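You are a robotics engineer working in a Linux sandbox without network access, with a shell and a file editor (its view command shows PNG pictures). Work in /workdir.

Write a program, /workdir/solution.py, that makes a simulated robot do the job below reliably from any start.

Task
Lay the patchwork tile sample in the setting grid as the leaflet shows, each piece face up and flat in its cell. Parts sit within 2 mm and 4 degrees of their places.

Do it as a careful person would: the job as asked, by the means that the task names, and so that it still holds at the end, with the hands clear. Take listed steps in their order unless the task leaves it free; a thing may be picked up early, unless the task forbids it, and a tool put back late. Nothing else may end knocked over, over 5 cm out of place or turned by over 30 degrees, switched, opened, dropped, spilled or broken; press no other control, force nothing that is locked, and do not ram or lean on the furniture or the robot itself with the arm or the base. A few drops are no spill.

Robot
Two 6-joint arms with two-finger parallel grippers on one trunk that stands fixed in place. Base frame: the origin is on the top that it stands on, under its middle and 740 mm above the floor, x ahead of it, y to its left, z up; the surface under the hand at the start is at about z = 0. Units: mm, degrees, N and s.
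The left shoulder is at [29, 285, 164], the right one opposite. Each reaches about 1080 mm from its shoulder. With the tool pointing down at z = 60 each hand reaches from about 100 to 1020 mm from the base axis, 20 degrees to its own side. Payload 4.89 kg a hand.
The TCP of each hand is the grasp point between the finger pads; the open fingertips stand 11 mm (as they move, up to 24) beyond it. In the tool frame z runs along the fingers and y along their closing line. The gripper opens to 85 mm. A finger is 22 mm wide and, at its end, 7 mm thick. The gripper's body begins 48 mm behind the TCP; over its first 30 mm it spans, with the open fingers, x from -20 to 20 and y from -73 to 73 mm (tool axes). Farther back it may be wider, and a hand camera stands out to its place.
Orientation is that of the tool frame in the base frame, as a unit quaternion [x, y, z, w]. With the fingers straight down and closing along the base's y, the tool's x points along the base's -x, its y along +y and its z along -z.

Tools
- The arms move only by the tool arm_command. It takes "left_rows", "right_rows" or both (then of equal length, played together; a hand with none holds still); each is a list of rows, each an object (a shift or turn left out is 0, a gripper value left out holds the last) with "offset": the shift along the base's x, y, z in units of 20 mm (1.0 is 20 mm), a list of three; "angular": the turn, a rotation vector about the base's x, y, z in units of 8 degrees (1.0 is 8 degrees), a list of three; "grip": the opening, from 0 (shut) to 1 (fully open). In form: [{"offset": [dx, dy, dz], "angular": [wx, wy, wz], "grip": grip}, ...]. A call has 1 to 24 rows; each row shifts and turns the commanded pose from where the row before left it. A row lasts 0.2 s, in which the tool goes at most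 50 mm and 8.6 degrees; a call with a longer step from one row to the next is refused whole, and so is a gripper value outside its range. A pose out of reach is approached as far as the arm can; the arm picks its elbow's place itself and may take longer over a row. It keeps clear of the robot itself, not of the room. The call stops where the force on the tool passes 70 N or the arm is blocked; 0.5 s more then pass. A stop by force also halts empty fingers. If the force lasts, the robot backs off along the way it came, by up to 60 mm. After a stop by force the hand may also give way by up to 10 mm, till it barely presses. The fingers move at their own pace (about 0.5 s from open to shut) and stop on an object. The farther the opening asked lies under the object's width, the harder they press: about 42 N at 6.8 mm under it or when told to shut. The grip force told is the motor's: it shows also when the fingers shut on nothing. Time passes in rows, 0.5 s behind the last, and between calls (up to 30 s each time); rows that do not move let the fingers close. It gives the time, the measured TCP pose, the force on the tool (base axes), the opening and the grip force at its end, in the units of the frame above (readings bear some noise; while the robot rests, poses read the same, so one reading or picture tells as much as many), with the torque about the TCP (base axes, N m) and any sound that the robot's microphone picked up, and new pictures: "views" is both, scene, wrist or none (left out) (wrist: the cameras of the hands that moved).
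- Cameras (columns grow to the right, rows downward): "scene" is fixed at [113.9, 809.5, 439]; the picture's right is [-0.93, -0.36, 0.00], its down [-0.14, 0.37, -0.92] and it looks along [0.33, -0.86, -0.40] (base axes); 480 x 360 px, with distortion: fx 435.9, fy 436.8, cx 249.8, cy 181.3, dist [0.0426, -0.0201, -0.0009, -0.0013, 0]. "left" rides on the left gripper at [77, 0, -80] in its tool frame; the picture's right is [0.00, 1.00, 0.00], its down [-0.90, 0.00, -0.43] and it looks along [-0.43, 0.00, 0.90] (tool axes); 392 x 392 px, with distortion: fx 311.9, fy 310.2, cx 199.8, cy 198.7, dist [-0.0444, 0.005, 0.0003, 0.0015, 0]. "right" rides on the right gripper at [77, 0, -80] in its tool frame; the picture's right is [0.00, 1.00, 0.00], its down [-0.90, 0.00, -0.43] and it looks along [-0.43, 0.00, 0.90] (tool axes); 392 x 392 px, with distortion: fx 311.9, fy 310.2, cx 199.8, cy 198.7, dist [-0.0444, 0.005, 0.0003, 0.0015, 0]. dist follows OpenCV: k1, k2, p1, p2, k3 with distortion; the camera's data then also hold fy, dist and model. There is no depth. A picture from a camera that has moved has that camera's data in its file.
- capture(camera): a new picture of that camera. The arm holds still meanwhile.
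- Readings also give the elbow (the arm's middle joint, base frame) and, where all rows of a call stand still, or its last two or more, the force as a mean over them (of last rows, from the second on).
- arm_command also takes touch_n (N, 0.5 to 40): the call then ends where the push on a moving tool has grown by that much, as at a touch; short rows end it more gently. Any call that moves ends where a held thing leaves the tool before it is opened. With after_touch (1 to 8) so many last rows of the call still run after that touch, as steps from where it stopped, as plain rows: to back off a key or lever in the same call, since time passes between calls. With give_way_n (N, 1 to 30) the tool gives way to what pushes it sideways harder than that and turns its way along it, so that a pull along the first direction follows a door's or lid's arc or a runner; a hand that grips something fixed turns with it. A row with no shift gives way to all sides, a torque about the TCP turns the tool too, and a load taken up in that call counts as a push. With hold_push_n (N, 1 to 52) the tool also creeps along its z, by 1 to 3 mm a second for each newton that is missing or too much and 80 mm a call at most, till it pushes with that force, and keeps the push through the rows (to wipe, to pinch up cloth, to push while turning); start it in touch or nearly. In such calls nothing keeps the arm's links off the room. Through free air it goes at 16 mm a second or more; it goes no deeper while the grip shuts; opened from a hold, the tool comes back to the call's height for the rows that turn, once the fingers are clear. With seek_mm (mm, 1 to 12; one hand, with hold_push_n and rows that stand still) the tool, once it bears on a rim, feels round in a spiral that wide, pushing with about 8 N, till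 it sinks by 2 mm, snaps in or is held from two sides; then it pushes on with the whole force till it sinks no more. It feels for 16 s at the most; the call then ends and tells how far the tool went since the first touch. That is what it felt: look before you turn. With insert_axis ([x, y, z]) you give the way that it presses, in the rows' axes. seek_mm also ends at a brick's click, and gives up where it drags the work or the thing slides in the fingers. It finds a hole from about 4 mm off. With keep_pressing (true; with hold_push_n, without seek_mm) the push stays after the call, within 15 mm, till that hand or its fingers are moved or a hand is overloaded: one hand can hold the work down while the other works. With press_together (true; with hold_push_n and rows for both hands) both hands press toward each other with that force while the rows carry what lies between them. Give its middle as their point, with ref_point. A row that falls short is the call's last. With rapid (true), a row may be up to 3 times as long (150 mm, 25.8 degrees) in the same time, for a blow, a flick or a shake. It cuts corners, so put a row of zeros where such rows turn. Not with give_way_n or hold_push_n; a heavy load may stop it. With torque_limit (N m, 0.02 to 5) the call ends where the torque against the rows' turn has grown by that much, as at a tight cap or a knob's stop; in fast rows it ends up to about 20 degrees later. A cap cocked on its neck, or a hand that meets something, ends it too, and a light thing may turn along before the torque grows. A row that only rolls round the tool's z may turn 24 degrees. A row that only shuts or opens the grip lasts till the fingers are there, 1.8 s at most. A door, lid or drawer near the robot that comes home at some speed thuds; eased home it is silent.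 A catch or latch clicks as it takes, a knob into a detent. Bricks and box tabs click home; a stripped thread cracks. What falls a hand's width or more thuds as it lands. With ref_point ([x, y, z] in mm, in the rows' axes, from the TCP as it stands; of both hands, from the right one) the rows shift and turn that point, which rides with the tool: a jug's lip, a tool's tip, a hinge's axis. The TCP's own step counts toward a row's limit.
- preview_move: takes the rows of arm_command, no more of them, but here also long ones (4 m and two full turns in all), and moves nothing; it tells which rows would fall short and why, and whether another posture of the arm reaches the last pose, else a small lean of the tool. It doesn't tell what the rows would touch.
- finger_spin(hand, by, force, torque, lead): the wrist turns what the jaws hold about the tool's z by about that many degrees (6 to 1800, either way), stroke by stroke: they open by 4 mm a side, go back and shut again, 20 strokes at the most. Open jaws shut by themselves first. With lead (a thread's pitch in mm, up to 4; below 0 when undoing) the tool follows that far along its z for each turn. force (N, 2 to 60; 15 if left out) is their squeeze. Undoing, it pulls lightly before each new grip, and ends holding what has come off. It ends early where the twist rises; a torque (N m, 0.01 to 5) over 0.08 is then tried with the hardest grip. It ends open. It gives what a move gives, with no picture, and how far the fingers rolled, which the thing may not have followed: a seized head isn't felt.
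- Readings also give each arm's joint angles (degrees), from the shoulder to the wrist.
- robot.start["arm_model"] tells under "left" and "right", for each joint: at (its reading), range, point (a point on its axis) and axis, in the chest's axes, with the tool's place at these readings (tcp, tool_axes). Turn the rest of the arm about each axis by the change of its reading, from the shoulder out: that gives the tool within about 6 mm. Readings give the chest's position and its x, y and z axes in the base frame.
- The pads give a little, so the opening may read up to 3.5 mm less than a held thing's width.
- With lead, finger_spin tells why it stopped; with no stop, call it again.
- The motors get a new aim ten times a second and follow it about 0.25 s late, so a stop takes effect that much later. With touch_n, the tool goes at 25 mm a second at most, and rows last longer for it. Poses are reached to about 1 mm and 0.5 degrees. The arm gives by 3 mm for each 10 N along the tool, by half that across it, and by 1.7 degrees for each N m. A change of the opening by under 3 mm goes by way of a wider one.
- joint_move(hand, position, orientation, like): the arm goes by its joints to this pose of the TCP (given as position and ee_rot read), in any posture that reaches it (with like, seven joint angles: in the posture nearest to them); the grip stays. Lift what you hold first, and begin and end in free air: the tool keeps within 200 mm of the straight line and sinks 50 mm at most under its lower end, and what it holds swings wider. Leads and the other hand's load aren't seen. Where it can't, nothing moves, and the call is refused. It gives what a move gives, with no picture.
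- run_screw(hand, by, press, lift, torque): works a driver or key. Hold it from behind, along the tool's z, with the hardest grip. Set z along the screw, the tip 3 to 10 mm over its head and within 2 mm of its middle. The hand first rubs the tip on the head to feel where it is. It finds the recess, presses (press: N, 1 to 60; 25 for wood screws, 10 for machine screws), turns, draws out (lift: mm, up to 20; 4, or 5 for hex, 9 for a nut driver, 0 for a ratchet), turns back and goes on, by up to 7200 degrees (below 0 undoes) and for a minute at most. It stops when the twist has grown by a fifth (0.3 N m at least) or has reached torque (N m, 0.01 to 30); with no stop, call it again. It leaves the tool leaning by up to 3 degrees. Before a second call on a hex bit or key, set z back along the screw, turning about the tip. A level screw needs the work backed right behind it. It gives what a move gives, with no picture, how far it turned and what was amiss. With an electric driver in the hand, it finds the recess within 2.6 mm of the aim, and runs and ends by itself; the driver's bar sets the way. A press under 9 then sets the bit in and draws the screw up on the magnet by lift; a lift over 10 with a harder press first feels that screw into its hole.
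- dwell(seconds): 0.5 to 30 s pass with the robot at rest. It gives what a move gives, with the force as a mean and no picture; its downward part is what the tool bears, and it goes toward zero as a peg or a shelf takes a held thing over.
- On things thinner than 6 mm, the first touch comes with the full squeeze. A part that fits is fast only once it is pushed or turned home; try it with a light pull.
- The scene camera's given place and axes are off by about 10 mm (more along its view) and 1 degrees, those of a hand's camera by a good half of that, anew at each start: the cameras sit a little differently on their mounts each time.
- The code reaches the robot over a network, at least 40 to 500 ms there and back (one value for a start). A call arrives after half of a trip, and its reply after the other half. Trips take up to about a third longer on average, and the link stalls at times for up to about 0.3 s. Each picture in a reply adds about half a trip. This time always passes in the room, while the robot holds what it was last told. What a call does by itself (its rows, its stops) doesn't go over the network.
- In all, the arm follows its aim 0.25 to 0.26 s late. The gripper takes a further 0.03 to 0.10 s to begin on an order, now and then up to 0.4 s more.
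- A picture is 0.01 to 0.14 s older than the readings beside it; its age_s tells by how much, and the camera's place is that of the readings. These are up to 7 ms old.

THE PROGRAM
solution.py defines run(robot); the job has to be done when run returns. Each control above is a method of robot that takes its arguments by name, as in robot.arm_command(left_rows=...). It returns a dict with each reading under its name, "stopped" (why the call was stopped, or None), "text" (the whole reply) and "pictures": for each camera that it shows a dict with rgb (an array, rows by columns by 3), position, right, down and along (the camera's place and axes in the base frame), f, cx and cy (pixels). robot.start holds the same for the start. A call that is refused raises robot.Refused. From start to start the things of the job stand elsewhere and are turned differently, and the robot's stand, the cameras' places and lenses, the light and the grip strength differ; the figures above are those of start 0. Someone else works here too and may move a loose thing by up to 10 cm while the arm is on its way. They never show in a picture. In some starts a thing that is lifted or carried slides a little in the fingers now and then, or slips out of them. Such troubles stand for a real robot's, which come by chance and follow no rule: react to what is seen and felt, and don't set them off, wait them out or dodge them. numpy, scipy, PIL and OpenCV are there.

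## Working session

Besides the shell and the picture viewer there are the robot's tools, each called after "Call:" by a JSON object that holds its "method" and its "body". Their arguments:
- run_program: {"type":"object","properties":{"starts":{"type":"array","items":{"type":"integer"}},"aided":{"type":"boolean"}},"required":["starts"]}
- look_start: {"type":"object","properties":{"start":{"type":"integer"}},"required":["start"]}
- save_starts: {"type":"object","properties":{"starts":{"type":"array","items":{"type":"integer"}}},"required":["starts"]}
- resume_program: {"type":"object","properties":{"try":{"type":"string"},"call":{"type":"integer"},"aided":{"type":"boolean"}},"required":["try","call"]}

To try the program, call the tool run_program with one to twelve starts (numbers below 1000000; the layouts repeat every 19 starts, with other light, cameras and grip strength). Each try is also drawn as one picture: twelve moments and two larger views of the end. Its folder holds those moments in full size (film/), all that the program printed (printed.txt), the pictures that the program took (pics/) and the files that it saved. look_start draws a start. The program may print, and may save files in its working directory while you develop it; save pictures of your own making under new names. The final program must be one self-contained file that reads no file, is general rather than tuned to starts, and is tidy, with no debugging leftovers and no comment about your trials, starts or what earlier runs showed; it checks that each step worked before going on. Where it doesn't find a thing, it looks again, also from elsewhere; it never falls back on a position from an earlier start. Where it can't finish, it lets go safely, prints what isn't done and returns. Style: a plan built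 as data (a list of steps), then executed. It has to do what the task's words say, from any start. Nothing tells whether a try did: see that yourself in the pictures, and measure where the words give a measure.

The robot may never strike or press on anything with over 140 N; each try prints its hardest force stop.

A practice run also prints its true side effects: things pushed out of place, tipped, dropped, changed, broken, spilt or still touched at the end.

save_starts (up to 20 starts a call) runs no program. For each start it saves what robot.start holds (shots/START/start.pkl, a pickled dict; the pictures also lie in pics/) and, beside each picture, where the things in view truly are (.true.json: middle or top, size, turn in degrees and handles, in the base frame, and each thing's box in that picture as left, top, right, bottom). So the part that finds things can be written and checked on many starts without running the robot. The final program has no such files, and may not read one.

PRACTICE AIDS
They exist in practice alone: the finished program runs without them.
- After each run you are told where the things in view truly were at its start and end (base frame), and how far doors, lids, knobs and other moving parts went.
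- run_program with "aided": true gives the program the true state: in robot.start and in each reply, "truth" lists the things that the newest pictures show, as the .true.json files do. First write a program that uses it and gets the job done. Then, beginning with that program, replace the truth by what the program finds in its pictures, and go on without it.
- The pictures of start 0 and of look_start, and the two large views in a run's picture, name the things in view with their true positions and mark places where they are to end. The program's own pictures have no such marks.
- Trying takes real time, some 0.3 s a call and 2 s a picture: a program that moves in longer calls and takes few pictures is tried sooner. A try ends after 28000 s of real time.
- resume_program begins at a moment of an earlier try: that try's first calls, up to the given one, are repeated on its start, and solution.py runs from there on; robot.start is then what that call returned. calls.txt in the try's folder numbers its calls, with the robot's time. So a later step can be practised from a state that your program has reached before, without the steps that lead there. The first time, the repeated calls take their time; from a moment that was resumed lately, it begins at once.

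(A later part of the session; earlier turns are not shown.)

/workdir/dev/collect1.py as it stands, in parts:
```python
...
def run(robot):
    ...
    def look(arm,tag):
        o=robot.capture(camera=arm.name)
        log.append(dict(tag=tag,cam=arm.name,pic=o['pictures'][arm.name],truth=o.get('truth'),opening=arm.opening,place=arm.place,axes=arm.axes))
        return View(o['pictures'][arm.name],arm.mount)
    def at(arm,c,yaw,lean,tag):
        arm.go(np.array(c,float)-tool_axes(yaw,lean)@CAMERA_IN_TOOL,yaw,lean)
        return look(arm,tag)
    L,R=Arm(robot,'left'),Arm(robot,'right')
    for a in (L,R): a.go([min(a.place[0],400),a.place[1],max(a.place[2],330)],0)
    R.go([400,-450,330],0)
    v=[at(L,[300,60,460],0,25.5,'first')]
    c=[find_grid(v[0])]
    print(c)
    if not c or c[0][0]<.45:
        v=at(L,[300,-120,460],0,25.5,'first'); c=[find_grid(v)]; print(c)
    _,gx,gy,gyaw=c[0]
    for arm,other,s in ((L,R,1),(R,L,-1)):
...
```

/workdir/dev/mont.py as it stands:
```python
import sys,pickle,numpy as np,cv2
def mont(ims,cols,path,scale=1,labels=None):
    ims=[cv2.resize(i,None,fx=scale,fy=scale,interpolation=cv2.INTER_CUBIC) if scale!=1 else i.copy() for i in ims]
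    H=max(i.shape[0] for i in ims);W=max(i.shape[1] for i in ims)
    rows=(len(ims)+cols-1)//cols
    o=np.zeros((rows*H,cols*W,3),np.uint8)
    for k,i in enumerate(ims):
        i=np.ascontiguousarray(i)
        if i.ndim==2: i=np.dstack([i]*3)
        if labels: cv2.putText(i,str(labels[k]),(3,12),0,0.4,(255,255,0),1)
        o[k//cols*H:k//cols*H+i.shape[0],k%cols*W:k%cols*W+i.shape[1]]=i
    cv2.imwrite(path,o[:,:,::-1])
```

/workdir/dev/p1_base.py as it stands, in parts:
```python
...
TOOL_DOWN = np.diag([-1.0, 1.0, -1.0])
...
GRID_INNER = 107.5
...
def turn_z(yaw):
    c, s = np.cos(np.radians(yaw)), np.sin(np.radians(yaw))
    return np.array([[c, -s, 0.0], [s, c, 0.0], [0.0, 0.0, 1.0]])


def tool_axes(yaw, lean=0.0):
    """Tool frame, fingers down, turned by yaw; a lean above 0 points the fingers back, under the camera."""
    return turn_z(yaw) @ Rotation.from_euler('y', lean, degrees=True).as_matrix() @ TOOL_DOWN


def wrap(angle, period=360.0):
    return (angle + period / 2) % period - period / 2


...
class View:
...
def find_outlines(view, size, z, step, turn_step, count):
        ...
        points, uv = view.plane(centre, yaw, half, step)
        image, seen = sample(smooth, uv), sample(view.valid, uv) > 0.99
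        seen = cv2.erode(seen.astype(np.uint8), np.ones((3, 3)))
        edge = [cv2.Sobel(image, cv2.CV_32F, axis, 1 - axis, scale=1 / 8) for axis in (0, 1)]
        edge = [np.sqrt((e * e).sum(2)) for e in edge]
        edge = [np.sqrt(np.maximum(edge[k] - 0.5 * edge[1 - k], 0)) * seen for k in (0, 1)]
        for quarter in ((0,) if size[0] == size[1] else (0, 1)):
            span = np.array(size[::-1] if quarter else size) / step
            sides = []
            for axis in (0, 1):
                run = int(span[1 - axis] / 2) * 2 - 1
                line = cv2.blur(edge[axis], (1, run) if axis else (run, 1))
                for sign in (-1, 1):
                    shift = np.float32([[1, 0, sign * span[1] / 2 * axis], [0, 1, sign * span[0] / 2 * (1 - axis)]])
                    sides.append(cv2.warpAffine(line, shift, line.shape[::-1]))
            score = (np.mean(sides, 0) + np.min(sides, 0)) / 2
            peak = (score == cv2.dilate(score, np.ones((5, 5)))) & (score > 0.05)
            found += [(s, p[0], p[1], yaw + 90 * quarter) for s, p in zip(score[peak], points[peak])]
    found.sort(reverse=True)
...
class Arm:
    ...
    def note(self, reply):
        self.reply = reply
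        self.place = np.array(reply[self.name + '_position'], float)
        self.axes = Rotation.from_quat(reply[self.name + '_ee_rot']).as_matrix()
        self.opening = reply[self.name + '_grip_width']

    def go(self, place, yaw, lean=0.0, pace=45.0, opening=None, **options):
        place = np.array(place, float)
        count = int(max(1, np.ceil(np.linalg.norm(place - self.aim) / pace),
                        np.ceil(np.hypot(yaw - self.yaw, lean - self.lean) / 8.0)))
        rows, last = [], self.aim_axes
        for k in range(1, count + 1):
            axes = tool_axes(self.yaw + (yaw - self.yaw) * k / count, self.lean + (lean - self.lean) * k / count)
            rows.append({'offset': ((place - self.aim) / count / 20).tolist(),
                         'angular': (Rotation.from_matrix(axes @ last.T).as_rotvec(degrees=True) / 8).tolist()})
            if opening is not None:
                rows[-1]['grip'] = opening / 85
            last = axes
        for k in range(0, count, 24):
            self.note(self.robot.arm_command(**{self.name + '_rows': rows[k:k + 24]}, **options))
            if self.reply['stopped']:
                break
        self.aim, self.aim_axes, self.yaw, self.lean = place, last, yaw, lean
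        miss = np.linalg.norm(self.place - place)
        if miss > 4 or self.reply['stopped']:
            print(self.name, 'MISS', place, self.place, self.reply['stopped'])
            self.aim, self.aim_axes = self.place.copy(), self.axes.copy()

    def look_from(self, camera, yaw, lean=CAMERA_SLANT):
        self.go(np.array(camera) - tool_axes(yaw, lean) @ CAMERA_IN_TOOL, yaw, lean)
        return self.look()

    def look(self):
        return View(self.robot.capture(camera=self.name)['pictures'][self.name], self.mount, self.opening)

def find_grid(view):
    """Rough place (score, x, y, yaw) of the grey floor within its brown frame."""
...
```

View /workdir/tmp/a.png

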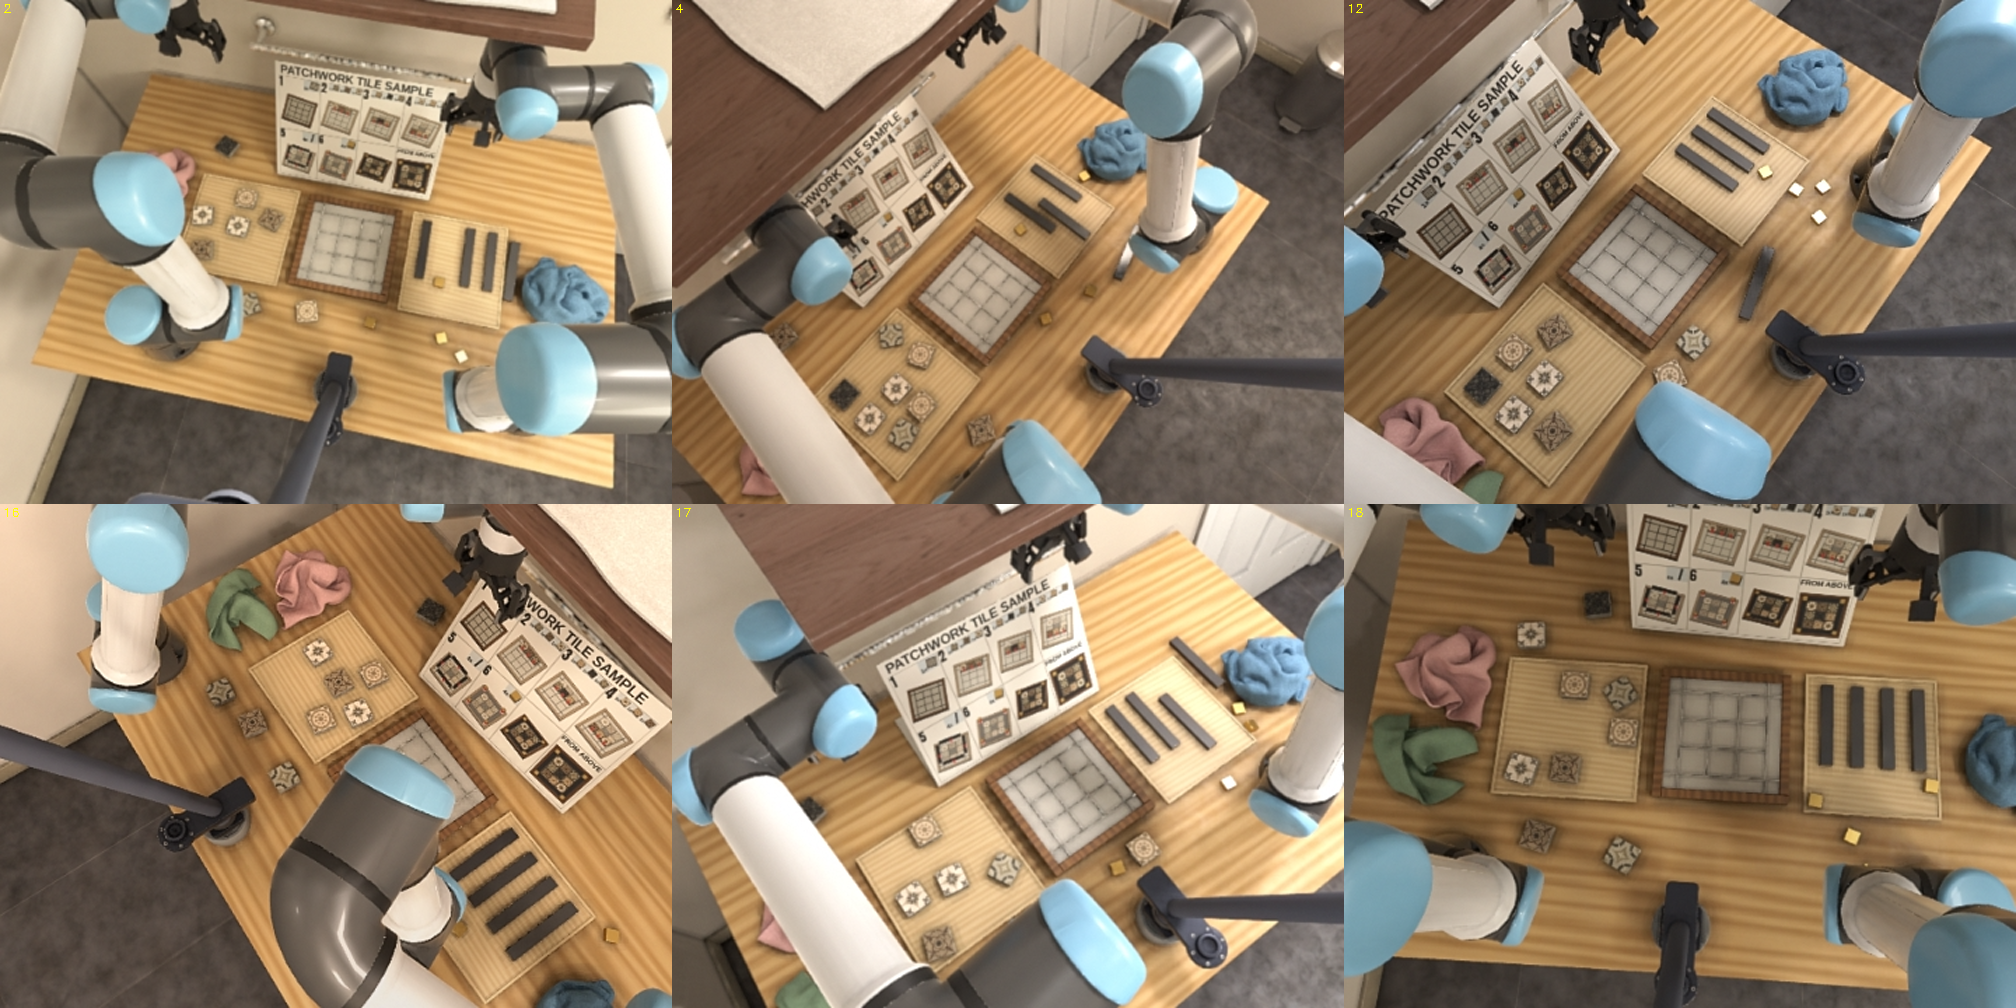

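```bash
cd /workdir; python3 - <<'EOF'
s=open('dev/p1_base.py').read()
a=s.index("    def go(self"); b=s.index("    def look_from")
s=s[:a]+'''    def go(self, place, yaw, lean=0.0, pace=45.0, opening=None, **options):
        place = np.array(place, float)
        askew = Rotation.from_matrix(self.aim_axes @ tool_axes(self.yaw, self.lean).T).as_rotvec(degrees=True)
        swing = np.hypot(yaw - self.yaw, lean - self.lean) + np.linalg.norm(askew)
        count = int(max(1, np.ceil(np.linalg.norm(place - self.aim) / pace), np.ceil(swing / 8.0)))
        rows, last = [], self.aim_axes
        for part in np.arange(1, count + 1) / count:
            axes = (Rotation.from_rotvec(askew * (1 - part), degrees=True).as_matrix()
                    @ tool_axes(self.yaw + (yaw - self.yaw) * part, self.lean + (lean - self.lean) * part))
            rows.append({'offset': ((place - self.aim) / count / 20).tolist(),
                         'angular': (Rotation.from_matrix(axes @ last.T).as_rotvec(degrees=True) / 8).tolist()})
            if opening is not None:
                rows[-1]['grip'] = opening / 85
            last = axes
        for k in range(0, count, 24):
            self.note(self.robot.arm_command(**{self.name + '_rows': rows[k:k + 24]}, **options))
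            if self.reply['stopped']:
                break
        middle = (self.yaw + yaw) / 2
        self.aim, self.aim_axes, self.yaw, self.lean = place, last, yaw, lean
        miss = np.linalg.norm(self.place - place)
        if miss > 4 or self.reply['stopped'] or Rotation.from_matrix(last @ self.axes.T).magnitude() > 0.03:
            print(self.name, 'MISS', place, self.place, self.reply['stopped'])
            self.aim, self.aim_axes = self.place.copy(), self.axes.copy()
            y, l, _ = Rotation.from_matrix(self.axes @ TOOL_DOWN).as_euler('ZYX', degrees=True)
            self.yaw, self.lean = middle + wrap(y - middle), l

'''+s[b:]
a=s.index("        sides = []\n        for axis in (0, 1):\n            rise")
s=s[:a]+'''        lines = []
        for axis in (0, 1):
            rise = np.roll(image, -2, axis) - np.roll(image, 2, axis)
            rise = np.clip(rise, -0.8, 0.8) * np.roll(seen, -2, axis) * np.roll(seen, 2, axis)
            lines.append(cv2.GaussianBlur(cv2.blur(rise, (1, 81) if axis else (81, 1)), (0, 0), 1))
        for half in round(GRID_INNER / step) + np.arange(-3, 4):
            sides = [sign * np.roll(lines[axis], sign * half, axis) for axis in (0, 1) for sign in (-1, 1)]
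            score = (np.mean(sides, 0) + np.min(sides, 0)) / 2
            k = np.unravel_index(score.argmax(), score.shape)
            best = max(best, (score[k], points[k][0], points[k][1], yaw))
    return best
'''
open('dev/p1_base.py','w').write(s)
s=open('dev/collect1.py').read()
a=s.index("    for a in (L,R)")
s=s[:a]+'''    for a in (L,R): a.go([min(a.place[0],400),a.place[1],275],0)
    R.go([400,-450,275],0)
    best=(0,)
    for y in (0,-170,170):
        c=find_grid(at(L,[320,y,380],0,25.5,'first')); print(np.round(c,2))
        best=max(best,c)
        if best[0]>.4: break
    _,gx,gy,gyaw=best
    for arm,other,s in ((L,R,1),(R,L,-1)):
        other.go([400,-s*max(450,400-s*gy),260],0)
        for yaw,lean,back,z in ((0,25.5,0,290),(-s*110,15,35,260),(0,0,90,230),(s*70,20,20,260)):
            c=np.array([gx,gy,z])-turn_z(yaw)@[back+20,0,0]
            at(arm,c,yaw,lean,'cal')
        at(arm,[gx-140,gy+s*80,380],0,25.5,'survey')
        at(arm,[290,s*300,380],0,40,'survey')
        at(arm,[gx-10,gy+s*330,380],0,25.5,'survey')
        at(arm,[gx+100,gy+s*350,360],0,10,'survey')
        arm.go([400,gy+s*300,260],0)
        if s<0:
            at(arm,[gx+20,gy-150,250],0,-25,'leaflet')
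            if ROOM:
                at(arm,[gx-150,gy-150,250],0,-90,'room')
                at(arm,[gx-50,gy-100,150],0,-90,'room')
                at(arm,[gx-100,gy-100,300],0,-90,'room')
    pickle.dump(log,open('log.pkl','wb'))
ROOM=True
'''
open('dev/collect1.py','w').write(s)
EOF
cat dev/p1_base.py dev/collect1.py > solution.py; python3 -c "
import sys,pickle,time;sys.path.insert(0,'dev')
from p1_base import *
L=pickle.load(open('runs/003_start0/log.pkl','rb'))
for l in L[7:]:
    t=time.time();print(l['tag'],np.round(find_grid(View(l['pic'],np.zeros(6))),2).tolist(),time.time()-t)
"
```

```text
leaf [0.15, 871.86, -108.32, -19.0] 0.9565472602844238
leaf [0.2, 596.52, -155.25, 5.0] 0.40508222579956055
grid [0.63, 352.3, -5.26, 1.0] 0.39461326599121094
grid [0.51, 351.43, -5.04, 1.0] 0.23675107955932617
grid [0.17, 361.42, 3.41, -1.0] 0.14930987358093262
tray [0.11, 379.96, 400.63, -1.0] 0.33701181411743164
tray [0.07, 239.98, 274.03, 1.0] 0.14682412147521973
tray [0.14, 305.71, 407.39, 23.0] 0.1306166648864746
```

Call:
{"method": "run_program", "body": {"starts": [0], "aided": true}}

```text
start 0: the program ran to its end; ended at 60 s after 49 calls; force stops 0; side effects: none; picture: runs/009_start0/film.png
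truly, at the start (base frame, mm): star tile middle [350.0, 285.0, 13.0], turned -92.0 degrees; flower tile middle [148.0, 196.0, 7.0], turned -132.0 degrees; diamond tile middle [431.0, 247.0, 13.0], turned 49.0 degrees; diamond tile middle [350.0, 203.0, 13.0], turned -92.0 degrees; scroll tile middle [265.0, 307.0, 13.0], turned -151.0 degrees; wheel tile middle [268.0, 203.0, 13.0], turned -88.0 degrees; flower tile middle [172.0, 84.0, 7.0], turned -153.0 degrees; wheel tile middle [621.0, 331.0, 7.0], turned -84.0 degrees; star tile middle [350.0, 367.0, 13.0], turned -88.0 degrees; border strip middle [382.0, -199.0, 13.0], turned -90.0 degrees; corner piece middle [212.0, -433.0, 7.0], turned -32.0 degrees; border strip middle [382.0, -256.0, 13.0], turned -90.0 degrees; corner piece middle [393.0, -431.0, 7.0], turned 175.0 degrees; border strip middle [382.0, -313.0, 13.0], turned -90.0 degrees; corner piece middle [156.0, -109.0, 7.0], turned -1.0 degrees; border strip middle [382.0, -370.0, 13.0], turned -90.0 degrees
truly, at the end (base frame, mm): star tile middle [350.0, 285.0, 13.0], turned -92.0 degrees; flower tile middle [148.0, 196.0, 7.0], turned -132.0 degrees; diamond tile middle [431.0, 247.0, 13.0], turned 49.0 degrees; diamond tile middle [350.0, 203.0, 13.0], turned -92.0 degrees; scroll tile middle [265.0, 307.0, 13.0], turned -151.0 degrees; wheel tile middle [268.0, 203.0, 13.0], turned -88.0 degrees; wheel tile middle [621.0, 331.0, 7.0], turned -84.0 degrees; star tile middle [350.0, 367.0, 13.0], turned -88.0 degrees; border strip middle [382.0, -199.0, 13.0], turned -90.0 degrees; corner piece middle [212.0, -433.0, 7.0], turned -32.0 degrees; border strip middle [382.0, -256.0, 13.0], turned -90.0 degrees; corner piece middle [393.0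, -431.0, 7.0], turned 175.0 degrees; border strip middle [382.0, -313.0, 13.0], turned -90.0 degrees; border strip middle [382.0, -370.0, 13.0], turned -90.0 degrees; fingertip towel middle [454.0, 529.0, 19.0]; fingertip towel middle [280.0, 560.0, 23.0]
[  0.73 354.25  -5.88   1.  ]
right MISS [ 284.25158238 -155.87938437  327.        ] [ 294.1 -155.6  318.4] None
right MISS [ 384.25158238 -105.87938437  227.        ] [ 304.5 -149.5  308.3] None
```

```bash
cd /workdir; python3 -c "
import sys;sys.path.insert(0,'dev')
from mont import *
L=pickle.load(open('runs/009_start0/log.pkl','rb'))
mont([l['pic']['rgb'] for l in L],5,'tmp/a.png',1,[str(i)+l['tag'] for i,l in enumerate(L)])
for l in L[-3:]: print(l['pic']['position'],l['pic']['along'])
"
```

```text
[ 209.7 -154.8  246.7] [ 0.9277 -0.003   0.3732]
[ 220.6 -148.4  235.6] [ 0.9247 -0.0044  0.3805]
[ 252.8 -105.3  300. ] [0.902  0.0027 0.4316]
```

View /workdir/tmp/a.png

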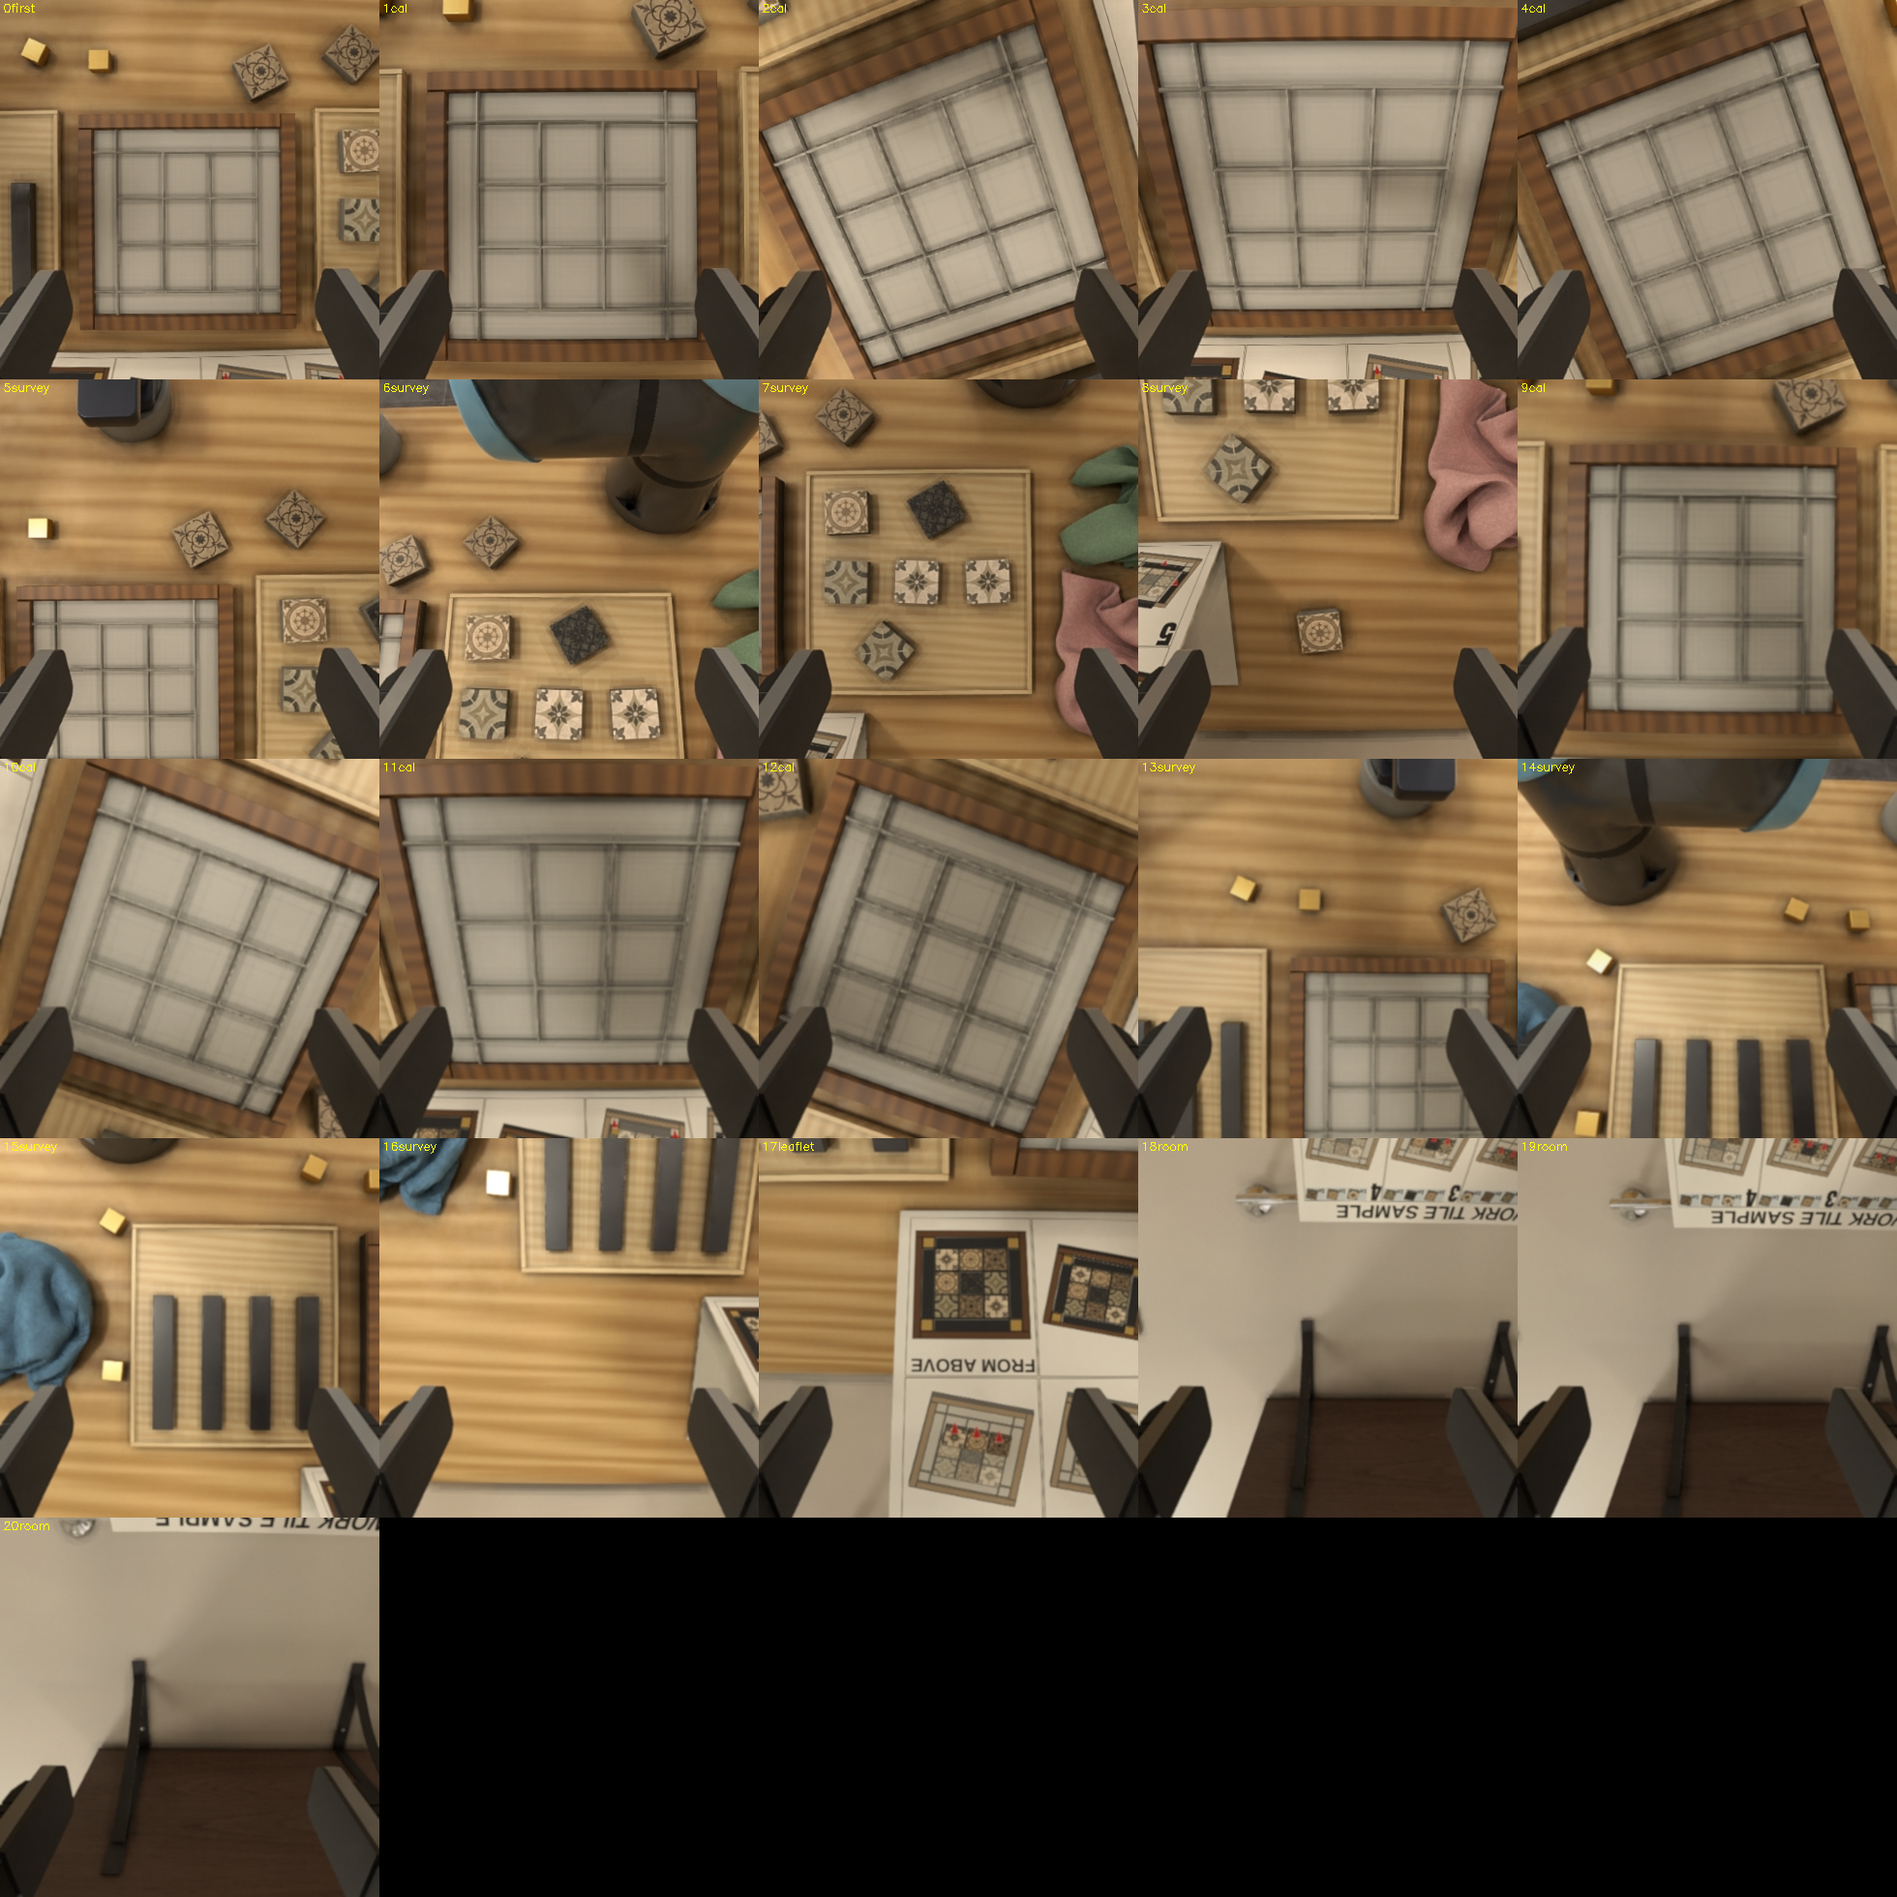

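```bash
cd /workdir; sed -i 's/^ROOM=True/ROOM=False/' dev/collect1.py; cat dev/p1_base.py dev/collect1.py > solution.py
```

```text
(no output)
```

Call:
{"method": "run_program", "body": {"starts": [1,2,3,4,5,6,7,8,9], "aided": true}}

```text
start 1: the program ran to its end; ended at 56 s after 43 calls; force stops 0; side effects: none; picture: runs/010_start1/film.png
truly, at the start (base frame, mm): star tile middle [167.0, 77.0, 7.0], turned 32.0 degrees; flower tile middle [256.0, 325.0, 13.0], turned -85.0 degrees; diamond tile middle [628.0, 353.0, 7.0], turned -13.0 degrees; diamond tile middle [662.0, 458.0, 7.0], turned 154.0 degrees; scroll tile middle [264.0, 418.0, 13.0], turned -17.0 degrees; wheel tile middle [164.0, 301.0, 7.0], turned -91.0 degrees; flower tile middle [149.0, 223.0, 7.0], turned -142.0 degrees; wheel tile middle [412.0, 417.0, 13.0], turned 10.0 degrees; star tile middle [342.0, 270.0, 13.0], turned -37.0 degrees; border strip middle [382.0, -150.0, 13.0], turned -90.0 degrees; corner piece middle [171.0, -143.0, 7.0], turned 154.0 degrees; border strip middle [382.0, -207.0, 13.0], turned -90.0 degrees; corner piece middle [113.0, -200.0, 7.0], turned 174.0 degrees; border strip middle [382.0, -264.0, 13.0], turned -90.0 degrees; corner piece middle [268.0, -330.0, 13.0], turned -105.0 degrees; border strip middle [382.0, -321.0, 13.0], turned -90.0 degrees
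truly, at the end (base frame, mm): star tile middle [167.0, 77.0, 7.0], turned 32.0 degrees; flower tile middle [256.0, 325.0, 13.0], turned -85.0 degrees; diamond tile middle [628.0, 353.0, 7.0], turned -13.0 degrees; diamond tile middle [662.0, 458.0, 7.0], turned 154.0 degrees; scroll tile middle [264.0, 418.0, 13.0], turned -17.0 degrees; wheel tile middle [164.0, 301.0, 7.0], turned -91.0 degrees; flower tile middle [149.0, 223.0, 7.0], turned -142.0 degrees; wheel tile middle [412.0, 417.0, 13.0], turned 10.0 degrees; star tile middle [342.0, 270.0, 13.0], turned -37.0 degrees; border strip middle [382.0, -150.0, 13.0], turned -90.0 degrees; corner piece middle [171.0, -143.0, 7.0], turned 154.0 degrees; border strip middle [382.0, -207.0, 13.0], turned -90.0 degrees; corner piece middle [113.0, -200.0, 7.0], turned 174.0 degrees; border strip middle [382.0, -264.0, 13.0], turned -90.0 degrees; corner piece middle [268.0, -330.0, 13.0], turned -105.0 degrees; border strip middle [382.0, -321.0, 13.0], turned -90.0 degrees
[  0.6  346.3   44.06   1.  ]

start 2: the program ran to its end; ended at 55 s after 43 calls; force stops 0; side effects: none; picture: runs/010_start2/film.png
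truly, at the start (base frame, mm): star tile middle [350.0, 335.0, 13.0], turned -92.0 degrees; flower tile middle [386.0, 255.0, 13.0], turned -17.0 degrees; diamond tile middle [155.0, 255.0, 7.0], turned 122.0 degrees; scroll tile middle [578.0, 433.0, 7.0], turned 158.0 degrees; wheel tile middle [167.0, 109.0, 7.0], turned 106.0 degrees; flower tile middle [269.0, 407.0, 13.0], turned -77.0 degrees; wheel tile middle [432.0, 335.0, 13.0], turned -90.0 degrees; star tile middle [362.0, 434.0, 13.0], turned 103.0 degrees; border strip middle [382.0, -149.0, 13.0], turned -90.0 degrees; corner piece middle [169.0, -50.0, 7.0], turned 174.0 degrees; border strip middle [369.0, -377.0, 7.0], turned -93.0 degrees; corner piece middle [166.0, -225.0, 7.0], turned -69.0 degrees; border strip middle [382.0, -263.0, 13.0], turned -90.0 degrees; corner piece middle [133.0, -277.0, 7.0], turned -53.0 degrees; border strip middle [382.0, -320.0, 13.0], turned -90.0 degrees; corner piece middle [302.0, -201.0, 13.0], turned -94.0 degrees
truly, at the end (base frame, mm): star tile middle [350.0, 335.0, 13.0], turned -92.0 degrees; flower tile middle [386.0, 255.0, 13.0], turned -17.0 degrees; diamond tile middle [189.0, 444.0, 12.0], turned -7.0 degrees; diamond tile middle [155.0, 255.0, 7.0], turned 122.0 degrees; scroll tile middle [578.0, 433.0, 7.0], turned 158.0 degrees; wheel tile middle [167.0, 109.0, 7.0], turned 106.0 degrees; flower tile middle [269.0, 407.0, 13.0], turned -77.0 degrees; wheel tile middle [432.0, 335.0, 13.0], turned -90.0 degrees; star tile middle [362.0, 434.0, 13.0], turned 103.0 degrees; border strip middle [382.0, -149.0, 13.0], turned -90.0 degrees; corner piece middle [169.0, -50.0, 7.0], turned 174.0 degrees; border strip middle [369.0, -377.0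, 7.0], turned -93.0 degrees; corner piece middle [166.0, -225.0, 7.0], turned -69.0 degrees; border strip middle [382.0, -263.0, 13.0], turned -90.0 degrees; corner piece middle [133.0, -277.0, 7.0], turned -53.0 degrees; border strip middle [382.0, -320.0, 13.0], turned -90.0 degrees
[  0.62 350.42  50.27   1.  ]

start 3: the program ran to its end; ended at 53 s after 43 calls; force stops 0; side effects: none; picture: runs/010_start3/film.png
truly, at the start (base frame, mm): flower tile middle [348.0, 139.0, 13.0], turned -105.0 degrees; diamond tile middle [268.0, 317.0, 13.0], turned -88.0 degrees; diamond tile middle [352.0, 230.0, 13.0], turned -118.0 degrees; scroll tile middle [280.0, 242.0, 13.0], turned 92.0 degrees; wheel tile middle [268.0, 153.0, 13.0], turned -88.0 degrees; flower tile middle [174.0, 87.0, 7.0], turned -49.0 degrees; wheel tile middle [589.0, 237.0, 7.0], turned -122.0 degrees; star tile middle [374.0, 339.0, 15.0], turned -97.0 degrees; border strip middle [378.0, -249.0, 13.0], turned -87.0 degrees; corner piece middle [251.0, -387.0, 13.0], turned 116.0 degrees; border strip middle [381.0, -306.0, 13.0], turned -87.0 degrees; corner piece middle [266.0, -244.0, 13.0], turned -133.0 degrees; border strip middle [384.0, -363.0, 13.0], turned -87.0 degrees; border strip middle [387.0, -420.0, 13.0], turned -87.0 degrees; corner piece middle [250.0, -444.0, 13.0], turned -30.0 degrees; tile leaflet middle [625.0, -45.0, 133.0], turned -91.0 degrees
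truly, at the end (base frame, mm): flower tile middle [348.0, 139.0, 13.0], turned -105.0 degrees; diamond tile middle [268.0, 317.0, 13.0], turned -88.0 degrees; diamond tile middle [352.0, 230.0, 13.0], turned -118.0 degrees; scroll tile middle [280.0, 242.0, 13.0], turned 92.0 degrees; wheel tile middle [268.0, 153.0, 13.0], turned -88.0 degrees; wheel tile middle [589.0, 237.0, 7.0], turned -122.0 degrees; star tile middle [374.0, 339.0, 15.0], turned -97.0 degrees; border strip middle [378.0, -249.0, 13.0], turned -87.0 degrees; border strip middle [381.0, -306.0, 13.0], turned -87.0 degrees; border strip middle [384.0, -363.0, 13.0], turned -87.0 degrees; corner piece middle [155.0, -292.0, 7.0], turned -46.0 degrees; border strip middle [387.0, -420.0, 13.0], turned -87.0 degrees; fingertip towel middle [454.0, 479.0, 19.0]; tile leaflet middle [625.0, -45.0, 133.0], turned -91.0 degrees; border board middle [351.0, -336.0, 5.0], turned -87.0 degrees; fingertip towel middle [280.0, 510.0, 23.0]
[  0.6  348.4  -55.35  -1.  ]
left MISS [400.         244.65001624 260.        ] [402.  243.5 255.8] None
left MISS [400. 450. 260.] [398.9 455.9 259.8] None
right MISS [ 510.33768946 -405.34998376  267.84447008] [ 514.1 -404.5  266.6] None
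right MISS [ 471.99450724 -205.34998376  210.03698319] [ 468.8 -208.2  209.7] None

start 4: the program ran to its end; ended at 52 s after 43 calls; force stops 0; side effects: none; picture: runs/010_start4/film.png
truly, at the start (base frame, mm): star tile middle [350.0, 335.0, 13.0], turned -92.0 degrees; flower tile middle [643.0, 419.0, 7.0], turned -96.0 degrees; diamond tile middle [270.0, 394.0, 13.0], turned 11.0 degrees; diamond tile middle [444.0, 257.0, 13.0], turned -130.0 degrees; scroll tile middle [432.0, 417.0, 13.0], turned -90.0 degrees; wheel tile middle [280.0, 326.0, 13.0], turned -3.0 degrees; flower tile middle [143.0, 281.0, 7.0], turned 58.0 degrees; wheel tile middle [360.0, 246.0, 13.0], turned -160.0 degrees; star tile middle [350.0, 417.0, 13.0], turned -88.0 degrees; border strip middle [129.0, -276.0, 7.0], turned 14.0 degrees; corner piece middle [142.0, -131.0, 7.0], turned 19.0 degrees; border strip middle [392.0, -201.0, 13.0], turned -89.0 degrees; corner piece middle [347.0, -381.0, 7.0], turned -108.0 degrees; border strip middle [312.0, -245.0, 13.0], turned -91.0 degrees; corner piece middle [186.0, -6.0, 7.0], turned 60.0 degrees; border strip middle [393.0, -315.0, 13.0], turned -89.0 degrees
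truly, at the end (base frame, mm): star tile middle [350.0, 335.0, 13.0], turned -92.0 degrees; flower tile middle [643.0, 419.0, 7.0], turned -96.0 degrees; diamond tile middle [270.0, 394.0, 13.0], turned 11.0 degrees; diamond tile middle [444.0, 257.0, 13.0], turned -130.0 degrees; scroll tile middle [432.0, 417.0, 13.0], turned -90.0 degrees; wheel tile middle [280.0, 326.0, 13.0], turned -3.0 degrees; wheel tile middle [360.0, 246.0, 13.0], turned -160.0 degrees; star tile middle [350.0, 417.0, 13.0], turned -88.0 degrees; border strip middle [129.0, -276.0, 7.0], turned 14.0 degrees; corner piece middle [142.0, -131.0, 7.0], turned 19.0 degrees; border strip middle [392.0, -201.0, 13.0], turned -89.0 degrees; border strip middle [312.0, -245.0, 13.0], turned -91.0 degrees; corner piece middle [186.0, -6.0, 7.0], turned 60.0 degrees; corner piece middle [380.0, -148.0, 13.0], turned -11.0 degrees; tile leaflet middle [651.0, 44.0, 133.0], turned -89.0 degrees; border board middle [360.0, -230.0, 5.0], turned -89.0 degrees
[  0.59 351.45  48.91   1.  ]

start 5: the program ran to its end; ended at 58 s after 43 calls; force stops 0; side effects: none; picture: runs/010_start5/film.png
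truly, at the start (base frame, mm): star tile middle [259.0, 242.0, 13.0], turned -52.0 degrees; flower tile middle [432.0, 253.0, 13.0], turned -90.0 degrees; diamond tile middle [269.0, 352.0, 13.0], turned -164.0 degrees; diamond tile middle [157.0, 323.0, 7.0], turned 86.0 degrees; scroll tile middle [633.0, 449.0, 7.0], turned 152.0 degrees; wheel tile middle [146.0, 239.0, 7.0], turned 176.0 degrees; flower tile middle [555.0, 338.0, 7.0], turned -64.0 degrees; wheel tile middle [361.0, 288.0, 13.0], turned 61.0 degrees; star tile middle [447.0, 414.0, 13.0], turned 161.0 degrees; border strip middle [390.0, -143.0, 13.0], turned -93.0 degrees; corner piece middle [430.0, -189.0, 13.0], turned 127.0 degrees; border strip middle [178.0, -206.0, 7.0], turned 16.0 degrees; corner piece middle [292.0, -189.0, 13.0], turned -74.0 degrees; border strip middle [385.0, -257.0, 13.0], turned -93.0 degrees; corner piece middle [337.0, -192.0, 13.0], turned 20.0 degrees; border strip middle [382.0, -314.0, 13.0], turned -93.0 degrees
truly, at the end (base frame, mm): star tile middle [259.0, 242.0, 13.0], turned -52.0 degrees; flower tile middle [432.0, 253.0, 13.0], turned -90.0 degrees; diamond tile middle [269.0, 352.0, 13.0], turned -164.0 degrees; diamond tile middle [157.0, 323.0, 7.0], turned 86.0 degrees; scroll tile middle [633.0, 449.0, 7.0], turned 152.0 degrees; wheel tile middle [146.0, 239.0, 7.0], turned 176.0 degrees; flower tile middle [555.0, 338.0, 7.0], turned -64.0 degrees; wheel tile middle [361.0, 288.0, 13.0], turned 61.0 degrees; star tile middle [447.0, 414.0, 13.0], turned 161.0 degrees; border strip middle [390.0, -143.0, 13.0], turned -93.0 degrees; corner piece middle [430.0, -189.0, 13.0], turned 127.0 degrees; border strip middle [178.0, -206.0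, 7.0], turned 16.0 degrees; corner piece middle [292.0, -189.0, 13.0], turned -74.0 degrees; border strip middle [385.0, -257.0, 13.0], turned -93.0 degrees; corner piece middle [337.0, -192.0, 13.0], turned 20.0 degrees; border strip middle [382.0, -314.0, 13.0], turned -93.0 degrees
[  0.61 348.81  41.96  -1.  ]

start 6: the program ran to its end; ended at 57 s after 43 calls; force stops 0; side effects: none; picture: runs/010_start6/film.png
truly, at the start (base frame, mm): star tile middle [429.0, 416.0, 13.0], turned -29.0 degrees; flower tile middle [432.0, 253.0, 13.0], turned -90.0 degrees; diamond tile middle [267.0, 357.0, 13.0], turned 150.0 degrees; diamond tile middle [162.0, 104.0, 7.0], turned 13.0 degrees; scroll tile middle [594.0, 372.0, 7.0], turned 136.0 degrees; wheel tile middle [323.0, 260.0, 13.0], turned 126.0 degrees; flower tile middle [107.0, 310.0, 7.0], turned 69.0 degrees; wheel tile middle [432.0, 335.0, 13.0], turned -90.0 degrees; star tile middle [350.0, 417.0, 13.0], turned -88.0 degrees; border strip middle [386.0, -154.0, 13.0], turned -90.0 degrees; corner piece middle [184.0, -112.0, 7.0], turned -131.0 degrees; border strip middle [386.0, -211.0, 13.0], turned -90.0 degrees; border strip middle [386.0, -268.0, 13.0], turned -90.0 degrees; corner piece middle [363.0, -381.0, 7.0], turned -118.0 degrees; border strip middle [386.0, -325.0, 13.0], turned -90.0 degrees; corner piece middle [255.0, -247.0, 13.0], turned 166.0 degrees
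truly, at the end (base frame, mm): star tile middle [429.0, 416.0, 13.0], turned -29.0 degrees; flower tile middle [432.0, 253.0, 13.0], turned -90.0 degrees; diamond tile middle [267.0, 357.0, 13.0], turned 150.0 degrees; diamond tile middle [162.0, 104.0, 7.0], turned 13.0 degrees; scroll tile middle [594.0, 372.0, 7.0], turned 136.0 degrees; wheel tile middle [323.0, 260.0, 13.0], turned 126.0 degrees; wheel tile middle [432.0, 335.0, 13.0], turned -90.0 degrees; star tile middle [350.0, 417.0, 13.0], turned -88.0 degrees; border strip middle [386.0, -154.0, 13.0], turned -90.0 degrees; corner piece middle [184.0, -112.0, 7.0], turned -131.0 degrees; border strip middle [386.0, -211.0, 13.0], turned -90.0 degrees; corner piece middle [103.0, -287.0, 7.0], turned -52.0 degrees; border strip middle [386.0, -268.0, 13.0], turned -90.0 degrees; corner piece middle [363.0, -381.0, 7.0], turned -118.0 degrees; border strip middle [386.0, -325.0, 13.0], turned -90.0 degrees; corner piece middle [255.0, -247.0, 13.0], turned 166.0 degrees
[  0.61 359.52  44.88   1.  ]
left MISS [254.58161884 124.87719624 274.6438228 ] [255.4 123.3 271. ] None
right MISS [ 384.58161884 -285.12280376  274.6438228 ] [ 388.9 -288.2  272.4] None
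right MISS [ 400.         -255.12280376  260.        ] [ 395.4 -253.   260.8] None

start 7: the program ran to its end; ended at 69 s after 45 calls; force stops 0; side effects: none; picture: runs/010_start7/film.png
truly, at the start (base frame, mm): star tile middle [114.0, 122.0, 7.0], turned -17.0 degrees; flower tile middle [364.0, 65.0, 13.0], turned 99.0 degrees; diamond tile middle [445.0, 43.0, 13.0], turned 105.0 degrees; diamond tile middle [285.0, 38.0, 13.0], turned 177.0 degrees; scroll tile middle [432.0, 217.0, 13.0], turned -90.0 degrees; wheel tile middle [514.0, 189.0, 7.0], turned -86.0 degrees; flower tile middle [283.0, 115.0, 13.0], turned 153.0 degrees; wheel tile middle [432.0, 135.0, 13.0], turned -90.0 degrees; star tile middle [350.0, 217.0, 13.0], turned -88.0 degrees; border strip middle [382.0, -349.0, 13.0], turned -90.0 degrees; corner piece middle [169.0, -170.0, 7.0], turned 85.0 degrees; border strip middle [382.0, -406.0, 13.0], turned -90.0 degrees; corner piece middle [198.0, -390.0, 7.0], turned -89.0 degrees; border strip middle [382.0, -463.0, 13.0], turned -90.0 degrees; border strip middle [382.0, -520.0, 13.0], turned -90.0 degrees; tile leaflet middle [637.0, -115.0, 133.0], turned -86.0 degrees
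truly, at the end (base frame, mm): star tile middle [114.0, 122.0, 7.0], turned -17.0 degrees; flower tile middle [364.0, 65.0, 13.0], turned 99.0 degrees; diamond tile middle [445.0, 43.0, 13.0], turned 105.0 degrees; diamond tile middle [285.0, 38.0, 13.0], turned 177.0 degrees; scroll tile middle [432.0, 217.0, 13.0], turned -90.0 degrees; wheel tile middle [514.0, 189.0, 7.0], turned -86.0 degrees; flower tile middle [283.0, 115.0, 13.0], turned 153.0 degrees; wheel tile middle [432.0, 135.0, 13.0], turned -90.0 degrees; star tile middle [350.0, 217.0, 13.0], turned -88.0 degrees; border strip middle [382.0, -349.0, 13.0], turned -90.0 degrees; corner piece middle [169.0, -170.0, 7.0], turned 85.0 degrees; border strip middle [382.0, -406.0, 13.0], turned -90.0 degrees; corner piece middle [198.0, -390.0, 7.0], turned -89.0 degrees; border strip middle [382.0, -463.0, 13.0], turned -90.0 degrees; corner piece middle [266.0, -429.0, 13.0], turned -9.0 degrees; border strip middle [382.0, -520.0, 13.0], turned -90.0 degrees
[ 2.1000e-01  3.5303e+02 -1.4564e+02  1.0000e+00]
[   0.61  352.35 -146.72    1.  ]

start 8: the program ran to its end; ended at 54 s after 43 calls; force stops 0; side effects: none; picture: runs/010_start8/film.png
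truly, at the start (base frame, mm): star tile middle [346.0, 207.0, 13.0], turned -89.0 degrees; flower tile middle [575.0, 216.0, 7.0], turned -2.0 degrees; diamond tile middle [433.0, 240.0, 13.0], turned -58.0 degrees; diamond tile middle [437.0, 155.0, 13.0], turned -101.0 degrees; scroll tile middle [372.0, 329.0, 13.0], turned -67.0 degrees; wheel tile middle [145.0, 169.0, 7.0], turned 143.0 degrees; flower tile middle [256.0, 292.0, 13.0], turned -2.0 degrees; wheel tile middle [261.0, 142.0, 13.0], turned -165.0 degrees; star tile middle [149.0, 256.0, 7.0], turned -60.0 degrees; border strip middle [382.0, -249.0, 13.0], turned -90.0 degrees; corner piece middle [170.0, -214.0, 7.0], turned -100.0 degrees; border strip middle [382.0, -306.0, 13.0], turned -90.0 degrees; corner piece middle [268.0, -290.0, 13.0], turned -47.0 degrees; border strip middle [382.0, -363.0, 13.0], turned -90.0 degrees; corner piece middle [184.0, -81.0, 7.0], turned 163.0 degrees; border strip middle [382.0, -420.0, 13.0], turned -90.0 degrees
truly, at the end (base frame, mm): star tile middle [346.0, 207.0, 13.0], turned -89.0 degrees; flower tile middle [575.0, 216.0, 7.0], turned -2.0 degrees; diamond tile middle [433.0, 240.0, 13.0], turned -58.0 degrees; diamond tile middle [437.0, 155.0, 13.0], turned -101.0 degrees; scroll tile middle [372.0, 329.0, 13.0], turned -67.0 degrees; wheel tile middle [145.0, 169.0, 7.0], turned 143.0 degrees; flower tile middle [256.0, 292.0, 13.0], turned -2.0 degrees; wheel tile middle [261.0, 142.0, 13.0], turned -165.0 degrees; star tile middle [149.0, 256.0, 7.0], turned -60.0 degrees; border strip middle [382.0, -249.0, 13.0], turned -90.0 degrees; corner piece middle [170.0, -214.0, 7.0], turned -100.0 degrees; border strip middle [382.0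, -306.0, 13.0], turned -90.0 degrees; corner piece middle [268.0, -290.0, 13.0], turned -47.0 degrees; border strip middle [382.0, -363.0, 13.0], turned -90.0 degrees; corner piece middle [184.0, -81.0, 7.0], turned 163.0 degrees; border strip middle [382.0, -420.0, 13.0], turned -90.0 degrees
[  0.57 352.78 -57.96  -1.  ]

start 9: the program ran to its end; ended at 66 s after 43 calls; force stops 0; side effects: none; picture: runs/010_start9/film.png
truly, at the start (base frame, mm): star tile middle [300.0, 335.0, 13.0], turned -92.0 degrees; flower tile middle [397.0, 356.0, 13.0], turned 161.0 degrees; diamond tile middle [91.0, 269.0, 7.0], turned 64.0 degrees; diamond tile middle [300.0, 253.0, 13.0], turned -92.0 degrees; scroll tile middle [590.0, 414.0, 7.0], turned -154.0 degrees; wheel tile middle [218.0, 253.0, 13.0], turned -88.0 degrees; flower tile middle [224.0, 363.0, 13.0], turned -87.0 degrees; wheel tile middle [594.0, 285.0, 7.0], turned 96.0 degrees; star tile middle [300.0, 417.0, 13.0], turned -88.0 degrees; border strip middle [332.0, -150.0, 13.0], turned -90.0 degrees; corner piece middle [97.0, -315.0, 7.0], turned -73.0 degrees; border strip middle [332.0, -207.0, 13.0], turned -90.0 degrees; corner piece middle [102.0, -234.0, 7.0], turned 70.0 degrees; border strip middle [294.0, -265.0, 13.0], turned 84.0 degrees; corner piece middle [159.0, -374.0, 7.0], turned 148.0 degrees; border strip middle [332.0, -321.0, 13.0], turned -90.0 degrees
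truly, at the end (base frame, mm): star tile middle [300.0, 335.0, 13.0], turned -92.0 degrees; flower tile middle [397.0, 356.0, 13.0], turned 161.0 degrees; diamond tile middle [91.0, 269.0, 7.0], turned 64.0 degrees; diamond tile middle [300.0, 253.0, 13.0], turned -92.0 degrees; scroll tile middle [590.0, 414.0, 7.0], turned -154.0 degrees; wheel tile middle [218.0, 253.0, 13.0], turned -88.0 degrees; flower tile middle [224.0, 363.0, 13.0], turned -87.0 degrees; wheel tile middle [594.0, 285.0, 7.0], turned 96.0 degrees; star tile middle [300.0, 417.0, 13.0], turned -88.0 degrees; border strip middle [332.0, -150.0, 13.0], turned -90.0 degrees; corner piece middle [97.0, -315.0, 7.0], turned -73.0 degrees; border strip middle [332.0, -207.0, 13.0], turned -90.0 degrees; corner piece middle [102.0, -234.0, 7.0], turned 70.0 degrees; border strip middle [294.0, -265.0, 13.0], turned 84.0 degrees; corner piece middle [159.0, -374.0, 7.0], turned 148.0 degrees; border strip middle [332.0, -321.0, 13.0], turned -90.0 degrees
[  0.7  297.18  42.43  -1.  ]
```

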